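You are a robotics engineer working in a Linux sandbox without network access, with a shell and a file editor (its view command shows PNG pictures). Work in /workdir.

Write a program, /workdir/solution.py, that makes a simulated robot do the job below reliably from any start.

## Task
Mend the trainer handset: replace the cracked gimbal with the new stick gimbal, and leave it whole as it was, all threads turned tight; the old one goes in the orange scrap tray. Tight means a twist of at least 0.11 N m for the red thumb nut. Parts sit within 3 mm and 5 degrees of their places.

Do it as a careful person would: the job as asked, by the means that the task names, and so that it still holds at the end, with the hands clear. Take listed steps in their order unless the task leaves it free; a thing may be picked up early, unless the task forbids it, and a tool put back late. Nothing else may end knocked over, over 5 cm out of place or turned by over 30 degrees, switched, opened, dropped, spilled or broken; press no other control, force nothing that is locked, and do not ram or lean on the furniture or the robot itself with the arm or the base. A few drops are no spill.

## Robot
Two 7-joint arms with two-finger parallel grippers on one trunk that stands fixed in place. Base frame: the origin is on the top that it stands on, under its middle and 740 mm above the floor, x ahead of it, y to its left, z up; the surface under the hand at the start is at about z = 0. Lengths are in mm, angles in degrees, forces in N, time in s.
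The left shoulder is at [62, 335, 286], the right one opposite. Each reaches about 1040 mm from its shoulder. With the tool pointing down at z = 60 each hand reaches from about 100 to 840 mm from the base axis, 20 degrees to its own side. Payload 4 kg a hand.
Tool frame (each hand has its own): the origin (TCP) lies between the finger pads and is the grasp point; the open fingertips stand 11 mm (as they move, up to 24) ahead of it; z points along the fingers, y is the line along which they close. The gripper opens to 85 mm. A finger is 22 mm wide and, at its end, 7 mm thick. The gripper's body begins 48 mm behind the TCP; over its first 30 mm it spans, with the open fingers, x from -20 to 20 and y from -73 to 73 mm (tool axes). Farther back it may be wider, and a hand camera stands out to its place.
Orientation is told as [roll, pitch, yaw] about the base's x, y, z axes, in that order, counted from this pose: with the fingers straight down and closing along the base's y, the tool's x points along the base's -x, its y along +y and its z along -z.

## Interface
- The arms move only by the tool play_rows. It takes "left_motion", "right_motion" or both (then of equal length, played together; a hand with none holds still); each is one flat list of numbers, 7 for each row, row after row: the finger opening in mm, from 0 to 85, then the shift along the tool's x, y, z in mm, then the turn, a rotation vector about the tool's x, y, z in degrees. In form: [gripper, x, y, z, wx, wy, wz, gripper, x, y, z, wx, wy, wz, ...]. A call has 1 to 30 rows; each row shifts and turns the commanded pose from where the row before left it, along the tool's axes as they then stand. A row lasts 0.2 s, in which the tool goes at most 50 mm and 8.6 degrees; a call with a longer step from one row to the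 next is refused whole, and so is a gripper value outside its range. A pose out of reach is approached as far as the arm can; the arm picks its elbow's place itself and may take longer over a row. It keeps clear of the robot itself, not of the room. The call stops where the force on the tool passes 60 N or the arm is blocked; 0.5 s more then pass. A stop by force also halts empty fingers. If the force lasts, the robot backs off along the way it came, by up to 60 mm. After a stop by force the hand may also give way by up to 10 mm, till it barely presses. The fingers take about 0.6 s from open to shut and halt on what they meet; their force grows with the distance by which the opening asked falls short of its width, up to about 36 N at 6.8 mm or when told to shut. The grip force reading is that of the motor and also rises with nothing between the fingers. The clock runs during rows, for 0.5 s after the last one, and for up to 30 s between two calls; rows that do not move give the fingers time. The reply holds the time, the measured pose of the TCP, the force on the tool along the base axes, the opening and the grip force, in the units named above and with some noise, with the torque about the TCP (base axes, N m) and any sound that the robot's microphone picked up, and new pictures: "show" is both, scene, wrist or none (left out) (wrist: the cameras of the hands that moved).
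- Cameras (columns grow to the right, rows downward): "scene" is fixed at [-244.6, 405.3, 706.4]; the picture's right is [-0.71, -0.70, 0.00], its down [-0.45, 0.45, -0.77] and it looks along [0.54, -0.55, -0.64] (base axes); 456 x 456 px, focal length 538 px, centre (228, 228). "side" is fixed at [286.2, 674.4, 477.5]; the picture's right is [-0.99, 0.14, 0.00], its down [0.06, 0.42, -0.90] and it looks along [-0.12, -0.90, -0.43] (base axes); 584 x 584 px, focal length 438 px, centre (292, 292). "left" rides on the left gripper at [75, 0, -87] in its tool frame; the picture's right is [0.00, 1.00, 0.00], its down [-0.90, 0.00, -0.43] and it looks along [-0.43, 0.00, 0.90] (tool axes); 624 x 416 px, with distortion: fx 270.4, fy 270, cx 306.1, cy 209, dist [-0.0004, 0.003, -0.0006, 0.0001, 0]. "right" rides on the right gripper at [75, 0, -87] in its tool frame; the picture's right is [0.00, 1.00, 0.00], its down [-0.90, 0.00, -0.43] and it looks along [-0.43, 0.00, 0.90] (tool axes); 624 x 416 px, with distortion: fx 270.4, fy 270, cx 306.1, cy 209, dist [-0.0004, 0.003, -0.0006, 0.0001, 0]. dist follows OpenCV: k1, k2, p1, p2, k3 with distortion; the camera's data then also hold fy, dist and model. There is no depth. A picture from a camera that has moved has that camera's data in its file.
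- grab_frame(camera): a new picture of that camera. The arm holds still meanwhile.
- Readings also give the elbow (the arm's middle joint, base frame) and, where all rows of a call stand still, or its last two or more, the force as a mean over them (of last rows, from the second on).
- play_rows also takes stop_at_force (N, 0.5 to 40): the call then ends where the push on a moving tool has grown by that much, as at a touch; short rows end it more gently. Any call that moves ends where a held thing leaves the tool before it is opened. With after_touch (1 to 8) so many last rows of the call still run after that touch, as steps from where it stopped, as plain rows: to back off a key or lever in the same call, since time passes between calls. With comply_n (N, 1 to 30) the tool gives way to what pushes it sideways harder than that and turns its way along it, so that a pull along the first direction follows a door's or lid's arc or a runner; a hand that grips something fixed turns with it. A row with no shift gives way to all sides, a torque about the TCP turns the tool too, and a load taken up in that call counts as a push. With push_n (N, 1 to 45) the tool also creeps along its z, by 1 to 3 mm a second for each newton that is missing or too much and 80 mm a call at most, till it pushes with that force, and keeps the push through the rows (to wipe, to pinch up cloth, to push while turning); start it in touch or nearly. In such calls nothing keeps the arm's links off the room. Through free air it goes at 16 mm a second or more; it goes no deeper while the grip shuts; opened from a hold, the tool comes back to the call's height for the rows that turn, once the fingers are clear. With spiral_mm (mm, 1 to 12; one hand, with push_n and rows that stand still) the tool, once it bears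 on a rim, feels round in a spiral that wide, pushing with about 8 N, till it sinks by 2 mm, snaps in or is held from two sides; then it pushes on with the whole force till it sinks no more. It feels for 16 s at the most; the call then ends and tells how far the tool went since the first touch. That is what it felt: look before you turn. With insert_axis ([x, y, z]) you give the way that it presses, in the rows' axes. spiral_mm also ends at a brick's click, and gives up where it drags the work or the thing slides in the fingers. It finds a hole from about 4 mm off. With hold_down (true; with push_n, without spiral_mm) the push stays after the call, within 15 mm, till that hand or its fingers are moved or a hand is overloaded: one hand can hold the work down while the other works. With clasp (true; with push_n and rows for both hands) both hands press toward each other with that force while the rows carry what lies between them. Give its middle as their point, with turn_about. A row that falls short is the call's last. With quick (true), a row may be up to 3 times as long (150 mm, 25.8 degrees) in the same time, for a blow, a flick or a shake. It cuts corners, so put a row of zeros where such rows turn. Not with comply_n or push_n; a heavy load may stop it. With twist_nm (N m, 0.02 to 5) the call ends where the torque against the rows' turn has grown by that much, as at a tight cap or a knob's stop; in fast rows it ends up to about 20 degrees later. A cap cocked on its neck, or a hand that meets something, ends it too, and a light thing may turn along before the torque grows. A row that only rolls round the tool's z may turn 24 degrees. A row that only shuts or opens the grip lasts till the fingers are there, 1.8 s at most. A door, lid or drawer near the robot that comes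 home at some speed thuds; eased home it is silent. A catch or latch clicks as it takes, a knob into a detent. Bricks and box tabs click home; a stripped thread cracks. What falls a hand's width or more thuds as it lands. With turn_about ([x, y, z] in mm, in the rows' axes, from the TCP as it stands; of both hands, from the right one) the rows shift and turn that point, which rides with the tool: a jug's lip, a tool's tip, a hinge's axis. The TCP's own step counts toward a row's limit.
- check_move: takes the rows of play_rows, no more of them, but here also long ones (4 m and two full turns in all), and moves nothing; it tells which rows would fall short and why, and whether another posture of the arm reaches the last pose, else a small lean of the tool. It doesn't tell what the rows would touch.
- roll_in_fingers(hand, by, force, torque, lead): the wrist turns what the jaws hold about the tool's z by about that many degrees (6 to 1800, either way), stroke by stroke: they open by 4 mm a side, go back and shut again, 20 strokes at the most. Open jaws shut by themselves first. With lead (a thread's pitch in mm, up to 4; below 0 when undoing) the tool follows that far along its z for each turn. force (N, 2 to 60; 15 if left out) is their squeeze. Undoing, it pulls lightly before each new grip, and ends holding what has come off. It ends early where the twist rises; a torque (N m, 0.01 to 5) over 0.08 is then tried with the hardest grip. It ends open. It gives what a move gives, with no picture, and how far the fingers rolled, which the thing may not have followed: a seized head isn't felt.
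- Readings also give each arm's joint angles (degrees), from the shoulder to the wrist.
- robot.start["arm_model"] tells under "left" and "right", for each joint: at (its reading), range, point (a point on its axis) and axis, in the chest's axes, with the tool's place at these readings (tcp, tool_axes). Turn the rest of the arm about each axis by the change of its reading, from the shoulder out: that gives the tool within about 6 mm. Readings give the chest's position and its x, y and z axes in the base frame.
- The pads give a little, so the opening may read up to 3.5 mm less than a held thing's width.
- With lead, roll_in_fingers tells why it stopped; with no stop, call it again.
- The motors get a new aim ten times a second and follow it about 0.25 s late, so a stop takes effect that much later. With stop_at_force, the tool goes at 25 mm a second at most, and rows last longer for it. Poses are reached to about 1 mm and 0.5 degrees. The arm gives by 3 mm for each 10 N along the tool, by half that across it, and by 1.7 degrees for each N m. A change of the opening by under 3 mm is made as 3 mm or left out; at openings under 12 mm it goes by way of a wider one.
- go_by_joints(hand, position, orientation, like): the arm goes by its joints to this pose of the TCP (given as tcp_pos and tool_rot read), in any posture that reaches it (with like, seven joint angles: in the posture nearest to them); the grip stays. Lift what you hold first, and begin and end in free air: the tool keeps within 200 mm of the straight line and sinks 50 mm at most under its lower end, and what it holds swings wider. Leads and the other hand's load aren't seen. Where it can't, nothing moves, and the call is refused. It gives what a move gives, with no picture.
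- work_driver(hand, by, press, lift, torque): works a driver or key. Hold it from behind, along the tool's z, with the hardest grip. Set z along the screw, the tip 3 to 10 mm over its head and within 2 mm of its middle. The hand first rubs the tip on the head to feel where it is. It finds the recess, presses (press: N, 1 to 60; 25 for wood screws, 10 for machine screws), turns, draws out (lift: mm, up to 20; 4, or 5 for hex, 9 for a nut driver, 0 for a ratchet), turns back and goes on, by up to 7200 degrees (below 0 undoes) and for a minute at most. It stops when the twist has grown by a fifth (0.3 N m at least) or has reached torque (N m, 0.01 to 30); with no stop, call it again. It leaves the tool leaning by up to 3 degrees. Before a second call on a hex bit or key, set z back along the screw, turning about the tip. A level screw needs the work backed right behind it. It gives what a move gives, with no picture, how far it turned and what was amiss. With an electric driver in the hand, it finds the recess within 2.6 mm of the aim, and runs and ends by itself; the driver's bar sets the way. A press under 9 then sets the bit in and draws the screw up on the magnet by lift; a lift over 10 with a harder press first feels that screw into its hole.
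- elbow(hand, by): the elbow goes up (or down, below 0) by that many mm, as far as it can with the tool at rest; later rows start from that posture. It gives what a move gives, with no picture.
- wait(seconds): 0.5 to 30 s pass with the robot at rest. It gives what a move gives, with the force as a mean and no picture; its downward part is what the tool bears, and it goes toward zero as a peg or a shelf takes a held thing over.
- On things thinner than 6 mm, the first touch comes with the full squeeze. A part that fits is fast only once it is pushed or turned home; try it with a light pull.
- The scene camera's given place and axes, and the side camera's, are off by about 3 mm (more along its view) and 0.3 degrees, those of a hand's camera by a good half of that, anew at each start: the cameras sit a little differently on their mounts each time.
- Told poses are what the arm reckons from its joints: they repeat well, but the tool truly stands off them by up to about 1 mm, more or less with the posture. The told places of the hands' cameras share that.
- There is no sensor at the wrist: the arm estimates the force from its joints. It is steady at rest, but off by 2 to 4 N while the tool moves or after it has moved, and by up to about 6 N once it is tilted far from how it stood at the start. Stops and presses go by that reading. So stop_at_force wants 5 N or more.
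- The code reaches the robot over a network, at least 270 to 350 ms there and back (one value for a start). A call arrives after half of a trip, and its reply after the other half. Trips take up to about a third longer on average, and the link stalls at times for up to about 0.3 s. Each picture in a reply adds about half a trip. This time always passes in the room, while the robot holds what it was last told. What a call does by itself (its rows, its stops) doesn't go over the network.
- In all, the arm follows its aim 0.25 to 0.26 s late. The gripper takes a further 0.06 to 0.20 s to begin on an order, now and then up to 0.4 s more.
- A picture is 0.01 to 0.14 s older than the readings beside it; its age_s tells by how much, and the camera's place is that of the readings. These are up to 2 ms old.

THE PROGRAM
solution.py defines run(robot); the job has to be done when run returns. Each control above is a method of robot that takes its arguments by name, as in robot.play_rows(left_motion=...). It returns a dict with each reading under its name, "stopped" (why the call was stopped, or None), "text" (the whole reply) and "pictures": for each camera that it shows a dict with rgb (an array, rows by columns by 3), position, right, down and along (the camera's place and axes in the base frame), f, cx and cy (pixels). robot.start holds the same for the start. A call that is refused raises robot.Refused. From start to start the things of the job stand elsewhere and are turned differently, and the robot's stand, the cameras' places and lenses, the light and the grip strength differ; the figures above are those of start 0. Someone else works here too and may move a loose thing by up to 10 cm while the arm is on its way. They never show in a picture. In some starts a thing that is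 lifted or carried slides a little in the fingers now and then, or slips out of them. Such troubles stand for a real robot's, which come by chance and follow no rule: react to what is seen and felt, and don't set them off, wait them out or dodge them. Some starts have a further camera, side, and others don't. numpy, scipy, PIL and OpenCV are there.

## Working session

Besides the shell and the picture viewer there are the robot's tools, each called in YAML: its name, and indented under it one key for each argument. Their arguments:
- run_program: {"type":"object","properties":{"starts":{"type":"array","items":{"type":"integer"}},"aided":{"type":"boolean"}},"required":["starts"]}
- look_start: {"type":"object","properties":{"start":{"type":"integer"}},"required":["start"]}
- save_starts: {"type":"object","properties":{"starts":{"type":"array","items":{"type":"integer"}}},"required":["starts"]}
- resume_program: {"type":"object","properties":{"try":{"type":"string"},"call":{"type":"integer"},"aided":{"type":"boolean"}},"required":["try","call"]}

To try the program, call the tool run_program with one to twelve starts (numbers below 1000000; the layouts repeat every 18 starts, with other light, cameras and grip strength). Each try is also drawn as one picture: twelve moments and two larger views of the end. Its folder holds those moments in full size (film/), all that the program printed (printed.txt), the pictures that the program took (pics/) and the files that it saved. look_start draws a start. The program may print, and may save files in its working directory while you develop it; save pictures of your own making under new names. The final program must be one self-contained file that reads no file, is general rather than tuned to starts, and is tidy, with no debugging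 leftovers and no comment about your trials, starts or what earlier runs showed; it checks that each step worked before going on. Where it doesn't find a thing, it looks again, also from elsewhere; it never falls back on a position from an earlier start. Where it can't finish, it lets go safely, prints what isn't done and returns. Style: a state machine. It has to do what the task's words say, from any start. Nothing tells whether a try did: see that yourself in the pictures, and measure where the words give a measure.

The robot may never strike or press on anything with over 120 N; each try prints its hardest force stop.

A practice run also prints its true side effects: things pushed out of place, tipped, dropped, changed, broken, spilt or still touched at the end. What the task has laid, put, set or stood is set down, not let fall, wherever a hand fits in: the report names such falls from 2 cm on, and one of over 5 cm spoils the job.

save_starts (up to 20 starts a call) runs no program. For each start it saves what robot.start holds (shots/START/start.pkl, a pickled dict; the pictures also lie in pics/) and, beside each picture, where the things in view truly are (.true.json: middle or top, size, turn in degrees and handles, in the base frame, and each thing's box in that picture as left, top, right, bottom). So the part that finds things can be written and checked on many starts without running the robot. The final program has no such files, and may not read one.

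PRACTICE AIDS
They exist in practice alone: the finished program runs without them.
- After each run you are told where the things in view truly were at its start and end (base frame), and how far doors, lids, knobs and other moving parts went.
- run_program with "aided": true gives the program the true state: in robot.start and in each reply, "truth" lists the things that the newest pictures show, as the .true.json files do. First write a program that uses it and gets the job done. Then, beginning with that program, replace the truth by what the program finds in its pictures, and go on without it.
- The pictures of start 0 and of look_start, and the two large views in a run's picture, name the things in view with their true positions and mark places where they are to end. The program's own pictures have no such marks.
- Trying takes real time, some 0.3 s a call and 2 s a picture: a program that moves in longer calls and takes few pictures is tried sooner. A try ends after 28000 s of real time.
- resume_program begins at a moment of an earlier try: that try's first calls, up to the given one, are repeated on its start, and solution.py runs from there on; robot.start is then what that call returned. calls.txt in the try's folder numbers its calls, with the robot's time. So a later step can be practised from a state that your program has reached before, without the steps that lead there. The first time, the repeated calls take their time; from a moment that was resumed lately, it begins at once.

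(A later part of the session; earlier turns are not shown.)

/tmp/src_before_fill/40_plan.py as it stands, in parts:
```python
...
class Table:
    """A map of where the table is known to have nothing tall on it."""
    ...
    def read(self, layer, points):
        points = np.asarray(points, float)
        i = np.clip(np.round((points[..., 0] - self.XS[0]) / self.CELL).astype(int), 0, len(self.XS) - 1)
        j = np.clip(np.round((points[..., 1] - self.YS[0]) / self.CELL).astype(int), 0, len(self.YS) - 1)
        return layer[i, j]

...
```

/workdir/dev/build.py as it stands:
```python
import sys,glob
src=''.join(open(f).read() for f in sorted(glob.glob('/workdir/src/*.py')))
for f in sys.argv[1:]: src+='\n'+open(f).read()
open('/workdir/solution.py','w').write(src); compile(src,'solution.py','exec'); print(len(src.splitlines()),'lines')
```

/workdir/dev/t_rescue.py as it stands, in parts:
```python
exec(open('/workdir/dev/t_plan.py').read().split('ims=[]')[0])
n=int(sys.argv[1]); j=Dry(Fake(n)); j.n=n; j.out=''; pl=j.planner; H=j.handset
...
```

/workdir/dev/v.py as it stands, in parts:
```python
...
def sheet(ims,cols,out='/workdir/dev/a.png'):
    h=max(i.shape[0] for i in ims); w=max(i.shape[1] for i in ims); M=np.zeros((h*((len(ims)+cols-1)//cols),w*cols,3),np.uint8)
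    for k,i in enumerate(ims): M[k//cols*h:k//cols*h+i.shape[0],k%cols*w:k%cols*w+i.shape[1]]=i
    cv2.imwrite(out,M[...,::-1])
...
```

```bash
cd /workdir; cat src/60_job*
```

```text
# ---------------------------------------------------------------- the job

class State(enum.Enum):
    SURVEY = "find the handset, the new gimbal and the scrap tray"
    MAKE_ROOM = "bring the handset within easy reach"
    INSPECT = "find the cracked gimbal"
    UNDO_NUTS = "take the thumb nuts off"
    LIFT_PLATE = "take the faceplate off"
    SCRAP_OLD = "put the cracked gimbal in the scrap tray"
    FIT_NEW = "fit the new gimbal"
    FIT_PLATE = "put the faceplate back"
    DO_UP_NUTS = "put the thumb nuts back and tighten them"
    PUT_BACK = "leave the handset where it was"
    CHECK = "check the work"
    DONE = "done"


AT_HANDSET = list(State)[2:9]
TRIES = 12           # for each state
EASY = 70.0          # workload under which the handset stays where it is
STOP_TWIST = 0.14    # N m at which a stroke is broken off for a look
THREAD_ENDS = 150.0  # degrees at either end of a thread, where a nut is turned by small steps
SMALL_STEP = 11.0


class Job(Worker):
    """The state machine: each state does one step, checks it and names the next."""

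    def __init__(self, robot):
        self.old, self.good, self.new = gimbals = [Gimbal(f"{kind} gimbal") for kind in ("cracked", "sound", "new")]
        self.plate, self.tray = Plate("faceplate"), Tray("scrap tray")
        self.handset = Handset("handset", self.plate, gimbals)
        self.nuts, self.studs = [Nut("thumb nut"), Nut("thumb nut")], [stud(-1), stud(1)]
        super().__init__(robot, [self.handset, self.plate, self.tray, *gimbals, *self.nuts])
        for part, place in zip((self.plate, self.old, self.good, *self.nuts), (HERE, pocket(1), pocket(-1), *self.studs)):
            part.put(place, self.handset)
        self.turns = dict.fromkeys(self.nuts, 0.0)    # degrees by which each is undone
        self.tight = set()
        self.main = None            # the arm that works on the handset
        self.cracked_side = None
        self.origin = None          # where the handset was found

    def run(self):
        state, setbacks, shaken = State.SURVEY, collections.Counter(), False
        while state is not State.DONE and setbacks[state] < TRIES:
            try:
                if shaken:
                    self.recover()
                    state = State.MAKE_ROOM if state in AT_HANDSET and self.workload(self.main) == np.inf else state
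                shaken = False
                state = getattr(self, state.name.lower())()
            except Setback as setback:
                print(f"{state.name}: {setback}")
                setbacks[state] += 1
                shaken = True
        if state is State.DONE:
            print("The handset is mended.")
        else:
            self.give_up(state)

    def give_up(self, state):
        try:
            self.let_go()
        except Setback as setback:
            print(f"While letting go: {setback}")
        steps = list(State)
        print("Not done:", "; ".join(step.value for step in steps[steps.index(state):-1]))

    # states

    def survey(self):
        if not self.planner.table:
            self.look_round()
        for part in (self.handset, self.tray, self.new):
            if not part.place and not self.spot(part, self.overviews):
                self.seek(part)
        self.planner.map_table(self.overviews)
        self.origin = self.handset.pose
        return State.MAKE_ROOM

    def make_room(self):
        whole = any(nut.seat and self.turns[nut] < THREAD / 2 for nut in self.nuts)
        if whole and min(map(self.workload, self.arms)) > EASY:
            goal = self.easier_place()
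            if goal:
                self.move_handset(goal)
        views = self.more_overviews(self.handset.pose.p)
        while True:
            costs = {arm: self.workload(arm) + self.errands(arm) for arm in self.arms}
            self.main = min(costs, key=costs.get)
            if costs[self.main] < np.inf:
                return State.INSPECT
            if not next(views, None):
                raise Setback("neither arm has the room to work on the handset")

    def inspect(self):
        views = self.calibrate_camera(self.main)
        if not self.cracked_side:
            marks = {side: np.median([damage(view, self.handset.pose @ pocket(side)) for view in views])
                     for side in (-1, 1)}
            side = max(marks, key=marks.get)
            if marks[side] < 1.5 * marks[-side] + 0.02:
                raise Setback("it is not clear which gimbal is cracked")
            self.cracked_side, self.old.place, self.good.place = side, pocket(side), pocket(-side)
        return State.UNDO_NUTS

    def undo_nuts(self):
        for nut in self.nuts:
            if nut.seat:
                plan = self.plate_plan(self.main)
                self.planner.booked = {self.plate: plan.goal.p} if plan else {}
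                self.tight.discard(nut)
                self.unscrew(nut)
                self.park(nut.pose.p)
        return State.LIFT_PLATE

    def lift_plate(self):
        if self.plate.seat:
            plan = self.plate_plan(self.main)
            if not plan:
                raise Setback("there is no room for the faceplate")
            self.planner.booked = {}
            self.pick_up(self.plate, plan)
            self.set_down(plan.goal)
        return State.SCRAP_OLD

    def scrap_old(self):
        old, tray = self.old, self.tray

        def goals(arm, hold):
            return [(0, tray.pose @ Pose.level(0, 0, TRAY_FLOOR, yaw)) for yaw in range(0, 360, 45)]

        if old.seat is not tray:
            for view in itertools.islice(self.look_closely(tray.pose.p, HOVER + 50), 1):
                self.confirm(tray, view)
            plan = self.fetch(old, old.holds(LEANS), goals, self.arms, self.main)
            place = tray.pose.inverse() @ plan.goal
            self.bring_over(tray, place, 32)
            if self.lower(tray.pose @ place) > 10:
                raise Setback("the cracked gimbal does not go down into the tray")
            self.leave(plan.arm, tray, place, 12)
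        return State.FIT_NEW

    def fit_new(self):
        new, handset = self.new, self.handset

        def goals(arm, hold):
            return [(0, handset.pose @ pocket(self.cracked_side, yaw - hold.yaw)) for yaw in (0, 180)]

        if not new.seat:
            plan = self.fetch(new, new.holds(), goals, [self.main], self.main)
            place = handset.pose.inverse() @ plan.goal
            self.insert(handset, place, POCKET_DEPTH)
            self.leave(self.main, handset, place, 2.5)
        return State.FIT_PLATE

    def fit_plate(self):
        plate, handset = self.plate, self.handset
        if not plate.seat:
            self.fetch(plate, plate.holds(), lambda *_: [(0, handset.pose)], [self.main], self.main)
            self.insert(handset, HERE, STUD_TOP - PLATE_UNDERSIDE)
            self.leave(self.main, handset, HERE, 2.5)
        return State.DO_UP_NUTS

    def do_up_nuts(self):
        for nut, place in zip(self.nuts, self.studs):
            if not nut.seat:
                self.start_nut(nut, place)
            if nut not in self.tight:
                self.tighten(nut)
                self.tight.add(nut)
        return State.PUT_BACK

    def put_back(self):
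        goal = self.handset.strayed @ self.origin
        if flat(goal.p - self.handset.pose.p) > 30 or abs(wrap(goal.yaw - self.handset.pose.yaw)) > 20:
            self.move_handset(goal)
        return State.CHECK

    def check(self):
        views = list(self.look_about(self.main, self.handset.pose.p, HOVER + 25))
        for part in (self.plate, *self.nuts):
            if not self.sits(part, views, 2.5):
                raise Setback(f"the {part.name} does not sit in its place")
        for arm in self.arms:
            self.stow(arm)
        return State.DONE

    # where to work

    def workload(self, arm):
        """The strain of doing all the work on the handset, where it is, with one arm."""
        planner, pose = self.planner, self.handset.pose
        lifted = pose.shifted((self.good.pose.p[2] + self.good.top + HEADROOM - PLATE_UNDERSIDE) * UP)
        cost = min(max(planner.visit(arm, pose @ hold), planner.strain(arm, lifted @ hold, load=(self.plate, hold)))
                   for hold in self.plate.holds())
        for side in (-1, 1):
            cost += min(planner.visit(arm, pose @ pocket(side) @ self.old.hold(yaw)) for yaw in (0, 180))
            point = (pose @ stud(side) @ self.nuts[0].hold(0)).p
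            stroke = cost < np.inf and planner.stroke(arm, point)
            if not stroke:
                return np.inf
            cost += planner.visit(arm, arm.facing(point, stroke.middle)) + 35 * (140 / stroke.half - 1)
        return cost

    def errands(self, arm):
        """The strain for an arm of putting the faceplate aside, and of going to the new gimbal and to the tray."""
        plan = self.plate_plan(arm)
        return (0.5 * plan.cost if plan else np.inf) + sum(
            min(25, *(self.planner.visit(arm, part.pose @ hold) for hold in self.new.holds()))
            for part in (self.new, self.tray))

    def easier_place(self):
        """A pose near the handset's own where the work on it is easier."""
        handset, found = self.handset, self.handset.pose
        least, best = min(map(self.workload, self.arms)) - 25, None
        for distance in (20, 40, 60, 85, 110, 140):
            for shift, turn in itertools.product(circle(0, 0, distance, 12)[0], (0, -25, 25)):
                pose = found.shifted([*shift, 0]).turned(turn)
                if self.planner.fits_in(handset, pose):
                    handset.put(pose)
                    cost = min(map(self.workload, self.arms)) + 0.4 * distance + 0.5 * abs(turn)
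                    least, best = min((least, best), (cost, pose), key=lambda option: option[0])
            if least < EASY:
                break
        handset.put(found)
        return best

    def move_handset(self, goal):
        handset = self.handset
        plan = self.planner.plan(handset, handset.pose, handset.holds(LEANS), lambda *_: [(0, goal)], self.arms)
        if not plan:
            raise Setback("no arm can move the handset")
        self.pick_up(handset, plan)
        self.set_down(goal)

    def plate_plan(self, arm):
        planner, plate = self.planner, self.plate
        goals = planner.resting(plate, plate.pose, planner.free_spots(plate, plate.pose.p, arm))
        return planner.plan(plate, plate.pose, plate.holds(), goals, [arm])

    # measuring

    def calibrate_camera(self, arm):
        """Look at the handset from all round, and learn from that how the hand's camera sits."""
        views = list(self.look_about(arm, self.handset.pose.p, HOVER))
        for view in views:
            self.confirm(self.handset, view)
        arm.mount, pose = calibrate(views, self.handset.shape, self.handset.pose)
        self.handset.put(pose)
        return views

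    def sits(self, part, views, within):
        """Whether a part is seen in its place on another, with no point of it too high."""
        self.confirm(part, views[-1])
        shape = DIAL if isinstance(part, Gimbal) else part.shape
        found = fit(views, shape, part.pose, IN_SPACE if part is self.plate else (1, 1, 5, 0, 0, 0))
        return found.score > LIKELY and np.max(found.pose.at(part.hull)[:, 2] - part.pose.at(part.hull)[:, 2]) < within

    def leave(self, arm, seat, place, within):
        """Let go of the load in its place on another part, and see that it sits there."""
        part = self.load.part
        self.release(place, seat)
        if not self.sits(part, [arm.look()], within):
            part.put(part.pose)
            part.fallen = True
            raise Setback(f"the {part.name} does not sit in its place")

    def retrieve(self, part):
        for arm in self.arms:
            if part.tumbles and arm.mount is None and len(self.planner.viewpoints(arm, self.handset.pose.p, HOVER)) > 2:
                with contextlib.suppress(Setback):
                    self.calibrate_camera(arm)
        super().retrieve(part)

    def may_stay(self, part):
        place = self.tray.pose.inverse() @ part.pose
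        if part is self.old and np.abs(place.at(part.hull)[:, :2]).max() < 60 and part.height() < TRAY_FLOOR + 5:
            part.put(place, self.tray)
        return bool(part.seat) or super().may_stay(part)

    # the thumb nuts

    def nut_stroke(self, nut, pose):
        stroke = self.planner.stroke(self.main, (pose @ nut.hold(0)).p)
        if not stroke:
            raise Setback("there is no room to turn a thumb nut")
        return stroke

    def at_nut(self, nut, twist):
        return self.main.facing((nut.pose @ nut.hold(0)).p, twist)

    def regrip(self, nut, twist):
        """Take a new grip, at this twist, on a nut that is on its stud."""
        arm = self.main
        if np.linalg.norm(self.at_nut(nut, 0).p - arm.pose.p) > 8:
            self.approach(arm, nut, nut.pose.inverse() @ self.at_nut(nut, self.nut_stroke(nut, nut.pose).middle))
        else:
            arm.set_grip(nut.grasp.opening)
            self.confirm(nut, arm.look())
        there = self.at_nut(nut, arm.twist(arm.aim))
        if flat(there.p - arm.aim.p) > 2.5 or abs(there.p[2] - arm.aim.p[2]) > 1 or arm.aim.tilt > 0.5:
            arm.creep(there)
        if abs(twist - arm.twist(arm.aim)) > 1:
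            arm.roll(twist - arm.twist(arm.aim))
        self.grip(arm, nut)

    def count_turn(self, nut, angle):
        self.turns[nut] += angle
        nut.place = nut.place.at_height(PLATE_TOP + np.clip(self.turns[nut], 0, THREAD) * PITCH / 360)

    def turned_along(self, nut, angle):
        """Look how far the handset went along as a nut was turned by this angle."""
        view, before = self.main.look(), self.handset.pose
        for turn in np.arange(0, min(abs(angle), 40) + 12, 4) * np.sign(angle):
            found = fit([view], CLOSED_BODY, nut.pose.turned(turn) @ nut.place.inverse())
            if found.score > SURE:
                self.handset.put(found.pose)
                return wrap(found.pose.yaw - before.yaw) * np.sign(angle)
        raise Setback("the handset is not where it was")

    def drive(self, nut, until):
        """Turn a nut, stroke by stroke, until it is undone by so many degrees.

        Ends early, and tells so, where the nut binds: then the whole handset turns along,
        or the nut's corners force the jaws apart.
        """
        arm, way = self.main, np.sign(until - self.turns[nut])
        middle, half = self.nut_stroke(nut, nut.pose)
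        room = 0
        while way * (until - self.turns[nut]) > 1:
            if room < SMALL_STEP / 2:
                self.regrip(nut, middle - way * half)
                room, narrowest = 2 * half, arm.opening
            to_end = THREAD - self.turns[nut] if way > 0 else self.turns[nut]
            angle = way * min(room, max(to_end - THREAD_ENDS, SMALL_STEP))
            climb = way * np.clip(to_end, 0, abs(angle)) * PITCH / 360
            turned, stopped = arm.roll(angle, climb, **({"twist_nm": STOP_TWIST} if abs(angle) > 20 else {}))
            self.count_turn(nut, turned)
            room, narrowest = room - max(abs(turned), 3), min(narrowest, arm.opening)
            if not self.feels(arm, nut):
                room = 0
            elif stopped or to_end < THREAD_ENDS + SMALL_STEP:
                if self.turned_along(nut, angle) > 3 or arm.opening > narrowest + 0.8:
                    return True
        return False

    def unscrew(self, nut):
        """Turn a nut off its thread, and end with it in the fingers."""
        arm = self.main
        for _ in range(6):
            bound = self.drive(nut, max(THREAD + THREAD_ENDS, self.turns[nut]) + 90)
            if bound and self.turns[nut] < THREAD / 2:
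                self.count_turn(nut, arm.roll(25, push_n=20)[0])
                continue
            gripped, hold = arm.aim, nut.hold(arm.aim.yaw - nut.pose.yaw)
            arm.glide(gripped.shifted(7 * UP), step=2.0)
            plate = fit([arm.look()], CLOSED_BODY, self.handset.pose, IN_SPACE)
            if self.feels(arm, nut) and plate.score > SURE and plate.pose.at(nut.place.p * [1, 1, 0])[2] < 2.5:
                self.take(arm, nut, hold)
                return
            arm.set_grip(0 if self.feels(arm, nut) else nut.grasp.opening)
            arm.glide(gripped, step=2.0)
        raise Setback("a thumb nut does not come off")

    def start_nut(self, nut, place):
        """Set a nut on its stud and catch the thread."""
        arm, handset = self.main, self.handset
        place = place.at_height(THREAD_TOP)
        stroke = self.nut_stroke(nut, handset.pose @ place)
        hand = arm.facing((handset.pose @ place @ nut.hold(0)).p, stroke.middle)
        plan = self.fetch(nut, nut.holds(), lambda _, hold: [(0, hand @ hold.inverse())], [arm], arm)
        place = handset.pose.inverse() @ plan.goal
        self.insert(handset, place, STUD_TOP - THREAD_TOP)
        self.load, self.turns[nut] = None, THREAD
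        nut.put(place, handset)
        self.count_turn(nut, arm.roll(-min(stroke.half, 40), push_n=4)[0])

    def tighten(self, nut):
        """Run a nut down until it has bound twice; binding takes about twice the twist asked."""
        arm = self.main
        for _ in range(2):
            if not self.drive(nut, min(self.turns[nut], 0) - THREAD / 2) or self.turns[nut] > THREAD / 3:
                raise Setback("a thumb nut does not come down")
        arm.set_grip(nut.grasp.opening)
        nut.place = nut.place.at_height(PLATE_TOP)
        arm.creep(arm.aim.shifted(STANDOFF * UP))
        if not self.sits(nut, [arm.look()], 2.5):
            raise Setback("a thumb nut does not sit on the faceplate")


def run(robot):
    Job(robot).run()
```

```bash
cd /workdir; cat dev/t_plan.py; cat dev/ed.py; cat dev/shim.py; cat dev/chaos.py; ls; ls tries 2>/dev/null | tail -30
```

```text
exec(open('/workdir/dev/v.py').read())
class Fake:
    def __init__(s,n): s.start=pickle.load(open(f'/workdir/shots/{n}/start.pkl','rb'))
def fp(p): return f'{p.arm.hand[0]} c{p.cost:.0f} lean{p.hold.tilt:.0f} {p.goal.p[:2].round()}' if p else 'NONE'
class Dry(Job):
    def look_round(s):
        s.overviews=[v for v in survey_views(s.n) if 'left' in v.name or 'right' in v.name]; s.planner.map_table(s.overviews)
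        for a in s.arms: a.stowed=True
    def more_overviews(s,near): s.out+=f' MORE{len(s.planner.lookouts(near))}'; return iter(())
    def pick_up(s,part,plan):
        s.out+=f' | {part.name[:4]} '+fp(plan); s.held=part; part.put(part.pose)
        for a in s.arms: a.stowed=a is not plan.arm
    def set_down(s,goal): s.held.put(goal)
ims=[]
for n in (list(map(int,sys.argv[1:])) or LAY):
    t0=time.time(); j=Dry(Fake(n)); j.n=n; j.out=str(n); pl=j.planner; H=j.handset
    try:
        j.survey(); j.out+=f' w{np.round([j.workload(a) for a in j.arms])}'
        j.make_room(); j.out+=f' main {j.main.hand} w{j.workload(j.main):.0f} y{wrap(H.pose.yaw-j.origin.yaw):.0f}'
        for a in j.arms: a.stowed=a is not j.main
        j.out+=' vp'+''.join(str(len(pl.viewpoints(a,q.pose.p,h))) for a,q,h in ((j.main,H,HOVER),(j.main,H,HOVER+25),(j.arms[0],j.tray,200),(j.arms[1],j.tray,200)))
        for nut in j.nuts:
            st=j.nut_stroke(nut,nut.pose); j.out+=f' {st.middle:.0f}/{st.half:.0f}'; hold=nut.pose.inverse()@j.at_nut(nut,st.middle); nut.put(nut.pose)
            pl.booked={j.plate:j.plate_plan(j.main).goal.p}
            p=pl.plan(nut,nut.pose,[hold],pl.resting(nut,nut.pose,pl.free_spots(nut,nut.pose.p,j.main)),[j.main]); j.out+=' c%.0f@'%p.cost+str((H.pose.inverse()@p.goal).p[:2].round()); nut.put(p.goal)
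        j.lift_plate()
        old,new,tray=j.old,j.new,j.tray
        p=j.fetch(old,old.holds(LEANS),lambda *_:[(0, tray.pose @ Pose.level(0, 0, TRAY_FLOOR, yaw)) for yaw in range(0, 360, 45)],j.arms,j.main); old.put(tray.pose.inverse()@p.goal,tray)
        p=j.fetch(new,new.holds(),lambda arm,hold:[(0, H.pose @ pocket(1, yaw - hold.yaw)) for yaw in (0, 180)],[j.main],j.main)
    except Setback as e: j.out+=' !! '+str(e)
    print(j.out,'%.0fs'%(time.time()-t0))
    tb=pl.table; im=np.dstack([(tb.room>0)*120+(tb.indoors>0)*50]*3).astype(np.uint8)
    for part,c in zip(pl.parts,((0,0,255),(255,255,255),(255,128,0),(0,0,0),(0,0,0),(0,255,0),(255,0,0),(255,0,0))):
        if part.place: cv2.polylines(im,[cv2.convexHull(np.array([tb.cell(q)[::-1] for q in part.pose.at(part.hull)]))],True,c,1)
    for d in pl.feet: cv2.circle(im,tb.cell(d)[::-1],9,(255,255,0),1)
    im=np.ascontiguousarray(im[::-1,::-1][30:-30,30:-30]); cv2.putText(im,str(n),(3,14),0,.5,(255,255,0)); ims.append(im)
sheet(ims,5)
def sub(f,a,b):
    import glob
    f=glob.glob('/workdir/src/'+f+'*')[0] if '/' not in f else f
    s=open(f).read(); assert s.count(a)==1,(f,a[:60],s.count(a)); open(f,'w').write(s.replace(a,b))
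def cut(f,a,b,new):
    import glob
    f=glob.glob('/workdir/src/'+f+'*')[0] if '/' not in f else f
    s=open(f).read(); i=s.index(a); j=s.index(b,i+1) if b else len(s); open(f,'w').write(s[:i]+new+s[j:])

# ======== dev shim
import time as _time, traceback as _tb, pickle as _pk, zlib as _zl
np.set_printoptions(suppress=True, precision=1, linewidth=250)
_L = open('log.txt', 'w'); _S = dict(t=0.0, n=0, depth=0, pic=0, quiet=0, truth=None)
def _fmt(v):
    if isinstance(v, Pose): return '<%.1f %.1f %.1f y%.1f%s>' % (*v.p, v.yaw, ' t%.1f' % v.tilt if v.tilt > .5 else '')
    if isinstance(v, Part): return v.name
    if isinstance(v, Arm): return v.hand
    if isinstance(v, (float, np.floating)): return '%.2f' % v
    if isinstance(v, (tuple, list)): return '(' + ','.join(_fmt(x) for x in v[:6]) + ')'
    if isinstance(v, (View, Shape)) or callable(v): return '.'
    return str(v)[:90]
def _log(*a):
    _L.write('%6.1f c%d %s%s\n' % (_S['t'], _S['n'], ' ' * _S['depth'], ' '.join(x if isinstance(x, str) else _fmt(x) for x in a))); _L.flush()
def _trace(cls, name, pre=True, quiet=False):
    f = getattr(cls, name)
    def g(self, *a, **k):
        if _S['quiet']: return f(self, *a, **k)
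        if pre: _log(name, *a)
        _S['depth'] += 1; _S['quiet'] += quiet
        try: r = f(self, *a, **k)
        except Setback as e: _log('!!', str(e)); raise
        finally: _S['depth'] -= 1; _S['quiet'] -= quiet
        if r is not None and not isinstance(r, (View, State)): _log(name, '->', r)
        return r
    setattr(cls, name, g)
for _n in 'travel spot seek approach pick_up carry lower release set_down park bring_over insert fetch recover let_go look_past_load sits leave retrieve may_stay unscrew start_nut drive regrip tighten turned_along move_handset'.split():
    if hasattr(Job, _n): _trace(Job if _n in Job.__dict__ else Worker, _n, quiet=_n == 'spot')
_search = search
def search(*a, **k):
    _S['quiet'] += 1
    try: r = _search(*a, **k)
    finally: _S['quiet'] -= 1
    if len(a) > 6: _log('search', _NAMES.get(id(a[1])), 'within %.0f' % a[3], *[x for f in r[:3] for x in (f.pose, f.score)])
    return r
_NAMES = {id(globals()[n]): n for n in 'PLATE CLOSED_BODY NUT GIMBAL TRAY DIAL TUMBLED_NUT TUMBLED_GIMBAL'.split()}
_trace(Worker, 'find_fallen'); _trace(Planner, 'rescue', quiet=True); _trace(Job, 'easier_place', quiet=True); _trace(Planner, 'plan', pre=False, quiet=True)
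def _state(name):
    f = getattr(Job, name)
    def g(self):
        _log('=====', name.upper(), 'real %.0f' % (_time.time() - _S['t0']))
        keep = self.overviews; self.overviews = []
        for a in self.arms: a.robot = None; a.readings.pop('pictures', None)
        open('state_%04d_%s.pkl' % (_S['n'], name), 'wb').write(_zl.compress(_pk.dumps(_plain(self))))
        for a in self.arms: a.robot = _S['robot']
        self.overviews = keep
        return f(self)
    setattr(Job, name, g)
def _plain(j):
    P = lambda p: None if p is None else (p.p.tolist(), p.R.tolist())
    ps = j.planner.parts; t = j.planner.table
    return dict(parts=[(P(p.place), ps.index(p.seat) if p.seat else None) for p in ps], main=j.arms.index(j.main) if j.main else None,
                arms=[(a.mount if a.mount is None else a.mount.tolist(), a.stowed, P(a.home), a.stow_joints.tolist(), a.grip) for a in j.arms], side=j.cracked_side, origin=P(j.origin),
                tight=[ps.index(n) for n in j.tight], table=t and (np.packbits(t.room > 0).tobytes(), np.packbits(t.indoors > 0).tobytes()))
for _s in list(State)[:-1]: _state(_s.name.lower())
_fit = fit
def fit(views, shape, guess, *a, **k):
    r = _fit(views, shape, guess, *a, **k)
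    if not _S['quiet']:
        d = guess.inverse() @ r.pose
        _log('fit', _NAMES.get(id(shape), 'BODY').replace('CLOSED_BODY', 'CLOSED'), r.pose, 'd', str(d.p), str(turn_of(d.R)), 'score %.2f seen %.2f' % (r.score, r.seen))
    return r
_cal = calibrate
def calibrate(*a):
    r = _cal(*a); _log('calibrate', str(np.round(r[0], 2).tolist()), r[1]); return r
_dam = damage
def damage(*a):
    r = _dam(*a); _log('damage %.3f' % r); return r
class _Proxy:
    def __init__(s, r): s._r = r; s.start = r.start; s.Refused = r.Refused; s.last = {}
    def __getattr__(s, name):
        def call(**k):
            r = getattr(s._r, name)(**k); _S['n'] += 1; _S['t'] = r.get('t', _S['t'])
            h = k.get('hand') or k.get('camera') or ('left' if 'left_motion' in k else 'right')
            if name == 'grab_frame':
                _log('look', h)
                for i, t in enumerate(x for x in r.get('truth') or () if 'centre' in x):
                    line = '%s %s y%s t%s' % (t['name'], t['centre'], t['yaw'], t['tilt'])
                    if line not in s.last: _log('   TRUE', line)
                    s.last[line] = 1
            else:
                o = {a: b for a, b in k.items() if a in ('stop_at_force', 'twist_nm', 'push_n', 'spiral_mm')}
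                _log('.', name[:4], h[0], str(len(k.get(h + '_motion', ())) // 7), str(list(o.values()) or ''), str(r[h + '_tcp_pos']), str(r[h + '_tool_rot']), 'F', str(r[h + '_force']), 'M', str(r[h + '_torque'][2]),
                     'w', str(r[h + '_grip_width']), 'j3 %.0f j7 %.0f' % (r[h + '_joint angles'][2], r[h + '_joint angles'][6]), 'STOP ' + r['stopped'][:150] if r['stopped'] else '', str(r.get('sound') or r.get('sounds') or ''))
            return r
        return call
def run(robot):
    _S['t0'] = _time.time(); _S['robot'] = _Proxy(robot)
    try: Job(_S['robot']).run()
    except Exception: print(_tb.format_exc()[-900:]); _log(_tb.format_exc())
    print('sim %.0f real %.0f calls %d' % (_S['t'], _time.time() - _S['t0'], _S['n']))
# ======== dev: let parts fall on purpose, to practise the recovery
_rng = np.random.default_rng(); _budget = collections.Counter(); _carry = Worker.carry
_DROPS = {Gimbal: 1, Nut: 0.25, Plate: 0.6, Handset: 0.7}
def _chaos(self, goal):
    part, arm, hold, _ = self.load
    inbound = flat(goal.p - self.handset.pose.p) < 70
    key = id(part), inbound
    if not part.fallen and _budget[key] < 1:
        way = self.planner.route(arm, part, hold, arm.aim @ hold.inverse(), goal)[1]
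        lift = arm.line_to(way[0], 6)
        across = [p for a, b in zip(way, way[1:]) for p in arm.line_to(b, 25, a)]
        path = lift + across
        risky = [k for k, p in enumerate(path) if (part is self.handset or any(part.gap(o, p @ hold.inverse()) < 5 for o in self.planner.loose(part))) and (k >= len(lift) or k % 3 == 2)]
        _budget[key] += bool(risky)
        if risky and _rng.random() < _DROPS[type(part)]:
            k = int(_rng.choice(risky))
            if k >= len(lift): arm.glide(way[0], step=6.0); path, k = across, k - len(lift)
            before, after = path[:max(k - 1, 0)], [path[min(i, len(path) - 1)] for i in (max(k - 1, 0), max(k, 1))]
            if len(before) > 20: arm.play(before[:-10]); before = before[-10:]
            motion = []
            for pose, g in [(p, 0.0) for p in before] + [(after[0], part.grasp.width + 18), (after[1], 0.0)]:
                step = arm.aim.inverse() @ pose; shift, turn = np.round([step.p, turn_of(step.R)], 1)
                arm.aim = arm.aim @ Pose(shift, rotation(turn)); motion += [g, *(TOOL_DOWN @ shift).tolist(), *(TOOL_DOWN @ turn).tolist()]
            _log('DROP', part, 'at', self.handset.pose.inverse() @ after[0] @ hold.inverse())
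            arm.order(arm.robot.play_rows, **{arm.hand + '_motion': motion}); arm.aim = arm.pose
            raise Setback('d')
    return _carry(self, goal)
Worker.carry = _chaos
dev
old
pics
runs
shots
solution.py
src
src_v020
src_v021
src_v023
src_v024
start0
```

```bash
cd /workdir; cp -r src src_v025; python dev/build.py; head -30 dev/v.py; 
cat > /tmp/p_slope.py <<'EOF'
import sys,os
src=open('/workdir/dev/t_plan.py').read()
head,rest=src.split('\n',1)
exec(head)
SL=float(os.environ['SL']); WANT=float(os.environ.get('WANT',15))
def clearance(self, balls):
    beside = self.read(self.room, balls) + balls[:, 2] * SL
    return np.min(np.maximum(beside, balls[:, 2] - self.TALLEST) - balls[:, 3])
Table.clearance=clearance
exec(rest.replace('sheet(ims,5)','sheet(ims,5)' if SL==0 else ''))
EOF
(SL=0.3333 OMP_NUM_THREADS=1 python /tmp/p_slope.py > /tmp/s33.txt 2>&1 &) ; SL=0 OMP_NUM_THREADS=1 python /tmp/p_slope.py > /tmp/s0.txt 2>&1; sleep 20; cat /tmp/s33.txt; echo; cat /tmp/s0.txt
```

```text
2059 lines
import glob, pickle, sys, json, time, os
exec(''.join(open(f).read() for f in sorted(glob.glob('/workdir/src/*.py'))))
np.set_printoptions(suppress=True,precision=2,linewidth=200)
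def load(run,i):
    f=glob.glob(f'/workdir/runs/{run}{"" if "start" in run else "*"}/snap_{i:03d}_*')[0]; return pickle.load(open(f,'rb'))
def view_of(s,mount=np.zeros(6),h='left'): return View(s['pic'],s['state'][h+'_grip_width'],mount)
def pic_of(png):
    p=json.load(open(png[:-4]+'.json')); p['rgb']=cv2.imread(png)[...,::-1]; return p
def draw(view,items,scale=2,crop=None,gamma=0.75,text=None):
    im=(255*(view.image/255)**gamma); im[view.clear==0]=im[view.clear==0]*0.7+np.array([60,0,60])
    im=cv2.resize(im.clip(0,255).astype(np.uint8),None,fx=scale,fy=scale,interpolation=cv2.INTER_CUBIC)
    for shape,pose in items:
        m=match_edges(view,shape,pose,2)
        if not len(m.points): continue
        px=view.project(pose.at(m.points)); e=np.abs(np.sum((px-m.pixels)*m.normals,1))
        for p,f,d in zip(px,m.found,e):
            cv2.circle(im,tuple(np.round(((p+.5)*scale-.5)*16).astype(int)),20,(0,255,0) if f and d<1 else (255,255,0) if f else (255,0,255),-1,cv2.LINE_AA,4)
    if crop is not None:
        l,t,r,b=[int(c*scale) for c in crop]; im=np.ascontiguousarray(im[max(t,0):b,max(l,0):r])
    if text: cv2.putText(im,text,(3,14),0,.5,(255,255,0),1,cv2.LINE_AA)
    return im
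def sheet(ims,cols,out='/workdir/dev/a.png'):
    h=max(i.shape[0] for i in ims); w=max(i.shape[1] for i in ims); M=np.zeros((h*((len(ims)+cols-1)//cols),w*cols,3),np.uint8)
    for k,i in enumerate(ims): M[k//cols*h:k//cols*h+i.shape[0],k%cols*w:k%cols*w+i.shape[1]]=i
    cv2.imwrite(out,M[...,::-1])
TRUE={0:[(257,-80,-40),(85,73,155),(335,-306,-79),(543,10,-91)],1:[(193,-27,-91),(342,103,-85),(221,-295,-128),(594,-93,-97)],2:[(275,296,136),(25,217,-86),(43,521,-73),None],
3:[(191,167,-110),(148,345,12),(187,-194,-69),(531,208,-97)],4:[(186,36,-106),(262,230,-16),(190,-170,-60),(497,-7,-94)],5:[(276,11,-68),(120,96,-51),(317,-227,-93),(551,115,-86)],
6:[(228,-463,14),(235,-71,-62),(481,-368,-73),(479,-73,-50)],7:[(200,-5,-38),(258,288,158),(295,-251,-52),(553,75,-96)],8:[(278,87,-120),(247,243,105),(250,-173,-62),(578,70,-91)],
9:[(315,127,-97),(135,-22,-58),(220,-147,-94),(543,191,-91)],10:[(272,-52,-129),(177,120,65),(252,-329,-81),(548,-85,-86)],11:[(213,-148,-82),(236,53,85),(342,-347,-113),(549,60,-107)],
12:[(276,148,-102),(166,389,142),(151,-130,-83),(549,-20,-103)],13:[(302,56,-73),(382,284,-69),(186,-176,-72),(606,62,-94)],14:[(191,-34,-112),(129,195,-117),(374,-312,-96),(480,11,-86)],
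0 w[6. 9.] MORE6 main right w9 y0 vp4424 0/140 c68@[324. -20.] 0/140 c89@[ 381. -109.] | face r c72 lean0 [295. 175.] | crac r c31 lean0 [ 334. -306.] | new  r c84 lean10 [145.  70.] | new  r c46 lean0 [ 292. -110.] 21s
1 w[96. 98.] | hand r c35 lean0 [213. -29.] MORE8 main left w27 y0 vp4444 0/110 c72@[ 128. -156.] 0/140 c51@[155. 114.] | face l c126 lean0 [355. 280.] | crac l c21 lean0 [ 221. -293.] | new  l c31 lean0 [212. -76.] 15s
2 w[inf inf] | hand r c48 lean0 [257. 285.] MORE5 main right w18 y0 vp4440 0/140 c89@[-168.   33.] 0/140 c87@[-344.  259.] | face r c78 lean0 [235.  25.] | crac r c208 lean0 [115. 145.] | crac l c117 lean10 [ 45. 528.] | new  l c200 lean30 [ 85. 145.] | new  r c78 lean0 [223. 318.] 28s
3 w[inf 34.] MORE8 main right w34 y0 vp4444 -60/80 c70@[184.  49.] 0/140 c68@[187. 130.] | face r c115 lean0 [ 490. -170.] | crac r c91 lean0 [325.  25.] | crac l c39 lean0 [ 186. -193.] | new  l c237 lean30 [265. 325.] | new  r c54 lean0 [176. 125.] 27s
22 w[117. 104.] | hand l c35 lean0 [205.  43.] MORE8 main left w24 y0 vp4444 0/140 c89@[ 98. 154.] 0/140 c78@[ 268. -156.] | face l c125 lean0 [370. 385.] | crac l c21 lean0 [ 190. -168.] | new  r c64 lean0 [325. 190.] | new  l c59 lean0 [192.  -2.] 22s
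5 w[5. 7.] MORE8 main right w7 y0 vp4444 0/140 c74@[297.  93.] 0/140 c81@[388.  40.] | face r c82 lean0 [250. 265.] | crac r c26 lean0 [ 321. -225.] | new  r c59 lean0 [295. -34.] 14s
6 w[inf inf] | hand r c63 lean10 [ 313. -485.] MORE5 main right w29 y0 vp4404 0/100 c47@[175. -91.] 0/130 c74@[ 277. -117.] | face r c69 lean0 [ 415. -695.] | crac r c22 lean0 [ 483. -365.] | new  r c26 lean0 [ 358. -473.] 12s
7 w[inf inf] | hand r c34 lean0 [223.  -9.] MORE8 main right w19 y0 vp4444 0/130 c61@[-183.   33.] 0/140 c55@[-152.  114.] | face r c126 lean0 [ 580. -305.] | crac r c41 lean0 [ 297. -249.] | new  r c32 lean0 [260. -38.] 16s
8 w[8. 5.] MORE7 main right w5 y0 vp4444 0/140 c39@[   9. -166.] 0/140 c59@[-177.   39.] | face r c122 lean0 [ 505. -305.] | crac r c29 lean0 [ 251. -174.] | new  r c27 lean0 [255.  45.] 14s
9 w[7. 6.] MORE8 main left w7 y0 vp4444 0/140 c60@[184.  76.] 0/140 c65@[249. 160.] | face l c85 lean0 [325. 475.] | crac l c26 lean0 [ 222. -147.] | new  l c118 lean10 [205. -20.] | new  l c27 lean0 [312.  81.] 21s
10 w[8. 5.] MORE7 main left w8 y0 vp4424 0/140 c58@[179. -59.] 0/140 c71@[167.  28.] | face l c76 lean0 [340. 205.] | crac l c35 lean0 [ 252. -330.] | new  l c44 lean0 [244. -89.] 14s
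11 w[15. inf] MORE6 main left w15 y0 vp4404 0/110 c54@[ -24. -217.] 0/140 c103@[-152.  150.] | face l c148 lean0 [340. 220.] | crac l c92 lean0 [ 400. -200.] | crac r c38 lean0 [ 341. -345.] | new  l c52 lean0 [ 220. -194.] 24s
12 w[19.  5.] MORE5 main left w19 y0 vp4444 0/140 c67@[190.  59.] 0/140 c68@[-381.  210.] | face l c74 lean0 [355. 385.] | crac l c25 lean0 [ 151. -131.] | new  l c165 lean30 [265. 550.] | new  l c41 lean0 [268. 102.] 24s
13 w[6. 7.] MORE9 main left w6 y0 vp4444 0/140 c65@[  31. -158.] 0/140 c83@[-360.  150.] | face l c101 lean0 [ 385. -185.] | crac l c25 lean0 [ 186. -175.] | new  l c33 lean0 [316.  12.] 14s
14 w[97. 96.] | hand l c32 lean0 [212. -36.] MORE8 main right w27 y0 vp4404 0/130 c75@[-171.   20.] 0/140 c81@[-157.  -55.] | face r c153 lean0 [ 295. -515.] | crac r c24 lean0 [ 376. -309.] | new  r c49 lean0 [195. -79.] 15s
15 w[41. 58.] MORE8 main left w41 y0 vp4444 0/100 c51@[183.  -6.] 0/140 c75@[  68. -169.] | face l c93 lean0 [340. 190.] | crac l c22 lean0 [ 411. -117.] | new  l c78 lean0 [219. -72.] 14s
16 w[ 9. 83.] MORE6 main left w9 y0 vp4442 0/140 c32@[-106. -161.] 0/140 c68@[-185.  -78.] | face l c70 lean0 [445. 145.] | crac r c62 lean0 [256. 337.] | new  r c115 lean0 [295. 190.] | new  l c54 lean0 [281.  24.] 19s
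17 w[16. 24.] MORE6 main right w24 y0 vp4444 0/120 c75@[185.  41.] 0/140 c45@[-178.  118.] | face r c137 lean0 [ 445. -425.] | crac r c44 lean0 [ 299. -270.] | new  r c34 lean0 [233. -95.] 13s

0 w[6. 9.] MORE6 main right w9 y0 vp4424 0/140 c80@[324. -20.] 0/140 c95@[415. -80.] | face r c72 lean0 [295. 175.] | crac r c31 lean0 [ 334. -306.] | new  r c84 lean10 [145.  70.] | new  r c46 lean0 [ 292. -110.] 20s
1 w[96. 98.] | hand r c35 lean0 [213. -29.] MORE8 main left w27 y0 vp4444 0/110 c72@[ 128. -156.] 0/140 c51@[155. 114.] | face l c126 lean0 [355. 280.] | crac l c21 lean0 [ 221. -293.] | new  l c31 lean0 [212. -76.] 15s
2 w[inf inf] | hand r c60 lean0 [252. 294.] MORE5 main right w27 y0 vp4440 0/140 c114@[-333.  282.] 0/140 c88@[ -6. 181.] | face r c89 lean0 [250.  25.] | crac r c310 lean0 [ 55. 130.] | crac l c151 lean20 [ 45. 528.] | new  l c222 lean30 [ 25. 160.] !! no arm can move the new gimbal 31s
3 w[inf 34.] MORE8 main right w34 y0 vp4444 -60/80 c70@[184.  49.] 0/140 c68@[187. 130.] | face r c118 lean0 [ 490. -170.] | crac r c112 lean0 [340. -95.] | crac l c49 lean0 [ 186. -193.] | new  l c242 lean30 [265. 325.] | new  r c56 lean0 [176. 125.] 27s
22 w[117. 104.] | hand l c35 lean0 [205.  43.] MORE8 main left w24 y0 vp4444 0/140 c112@[-459.  -26.] 0/140 c78@[ 268. -156.] | face l c129 lean0 [445. 355.] | crac l c21 lean0 [ 190. -168.] | new  r c84 lean0 [295. 205.] | new  l c62 lean0 [192.  -2.] 22s
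5 w[5. 7.] MORE8 main right w7 y0 vp4444 0/140 c76@[297.  93.] 0/140 c83@[388.  40.] | face r c82 lean0 [250. 265.] | crac r c26 lean0 [ 321. -225.] | new  r c59 lean0 [295. -34.] 14s
6 w[inf inf] | hand r c63 lean10 [ 313. -485.] MORE5 main right w29 y0 vp4404 0/100 c47@[175. -91.] 0/130 c74@[ 277. -117.] | face r c69 lean0 [ 415. -695.] | crac r c29 lean0 [ 483. -365.] | new  r c50 lean0 [ 358. -473.] 12s
7 w[inf inf] | hand r c34 lean0 [223.  -9.] MORE8 main right w19 y0 vp4444 0/130 c61@[-183.   33.] 0/140 c55@[-152.  114.] | face r c129 lean0 [ 580. -305.] | crac r c41 lean0 [ 297. -249.] | new  r c32 lean0 [260. -38.] 16s
8 w[8. 5.] MORE7 main right w5 y0 vp4444 0/140 c39@[   9. -166.] 0/140 c74@[177. -35.] | face r c123 lean0 [ 520. -350.] | crac r c29 lean0 [ 251. -174.] | new  r c27 lean0 [255.  45.] 14s
9 w[inf inf] | hand l c38 lean0 [298. 132.] MORE7 main left w41 y-25 vp4444 0/140 c74@[146. 195.] -70/80 c87@[155.  40.] | face l c84 lean0 [325. 460.] | crac l c29 lean0 [ 222. -147.] | new  l c118 lean10 [  70. -155.] | new  l c36 lean0 [273.  93.] 23s
10 w[8. 5.] MORE7 main left w8 y0 vp4424 0/140 c58@[179. -59.] 0/140 c71@[167.  28.] | face l c76 lean0 [340. 205.] | crac l c35 lean0 [ 252. -330.] | new  l c44 lean0 [244. -89.] 14s
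11 w[15. inf] MORE6 main left w15 y0 vp4404 0/110 c61@[ -30. -156.] 0/140 c117@[-165.  -45.] | face l c132 lean0 [340. 220.] | crac l c110 lean0 [ 400. -200.] | crac r c52 lean0 [ 341. -345.] | new  l c52 lean0 [ 220. -194.] 25s
12 w[19.  5.] MORE5 main left w19 y0 vp4444 0/140 c67@[190.  59.] 0/140 c69@[-381.  210.] | face l c74 lean0 [355. 385.] | crac l c25 lean0 [ 151. -131.] | new  l c165 lean30 [265. 550.] | new  l c41 lean0 [268. 102.] 24s
13 w[6. 7.] MORE9 main left w6 y0 vp4444 0/140 c65@[  31. -158.] 0/140 c83@[-360.  150.] | face l c105 lean0 [ 385. -185.] | crac l c25 lean0 [ 186. -175.] | new  l c33 lean0 [316.  12.] 14s
14 w[97. 96.] | hand l c32 lean0 [212. -36.] MORE8 main right w27 y0 vp4404 0/130 c84@[-162.  -41.] 0/140 c67@[-265.  -66.] | face r c157 lean0 [ 295. -515.] | crac r c45 lean0 [ 376. -309.] | new  r c49 lean0 [195. -79.] 15s
15 w[41. 58.] MORE8 main left w41 y0 vp4444 0/100 c51@[183.  -6.] 0/140 c75@[  68. -169.] | face l c93 lean0 [340. 190.] | crac l c23 lean0 [ 411. -117.] | new  l c219 lean20 [370.  10.] | new  l c52 lean0 [219. -72.] 20s
16 w[ 9. 83.] MORE6 main left w9 y0 vp4442 0/140 c38@[-148. -143.] 0/140 c74@[-293.  -63.] | face l c70 lean0 [445. 145.] | crac r c62 lean0 [256. 337.] | new  r c115 lean0 [295. 190.] | new  l c54 lean0 [281.  24.] 20s
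17 w[16. 24.] MORE6 main right w24 y0 vp4444 0/120 c82@[-141.  143.] 0/140 c71@[-245.  108.] | face r c117 lean0 [ 580. -245.] | crac r c44 lean0 [ 299. -270.] | new  r c34 lean0 [233. -95.] 13s
```

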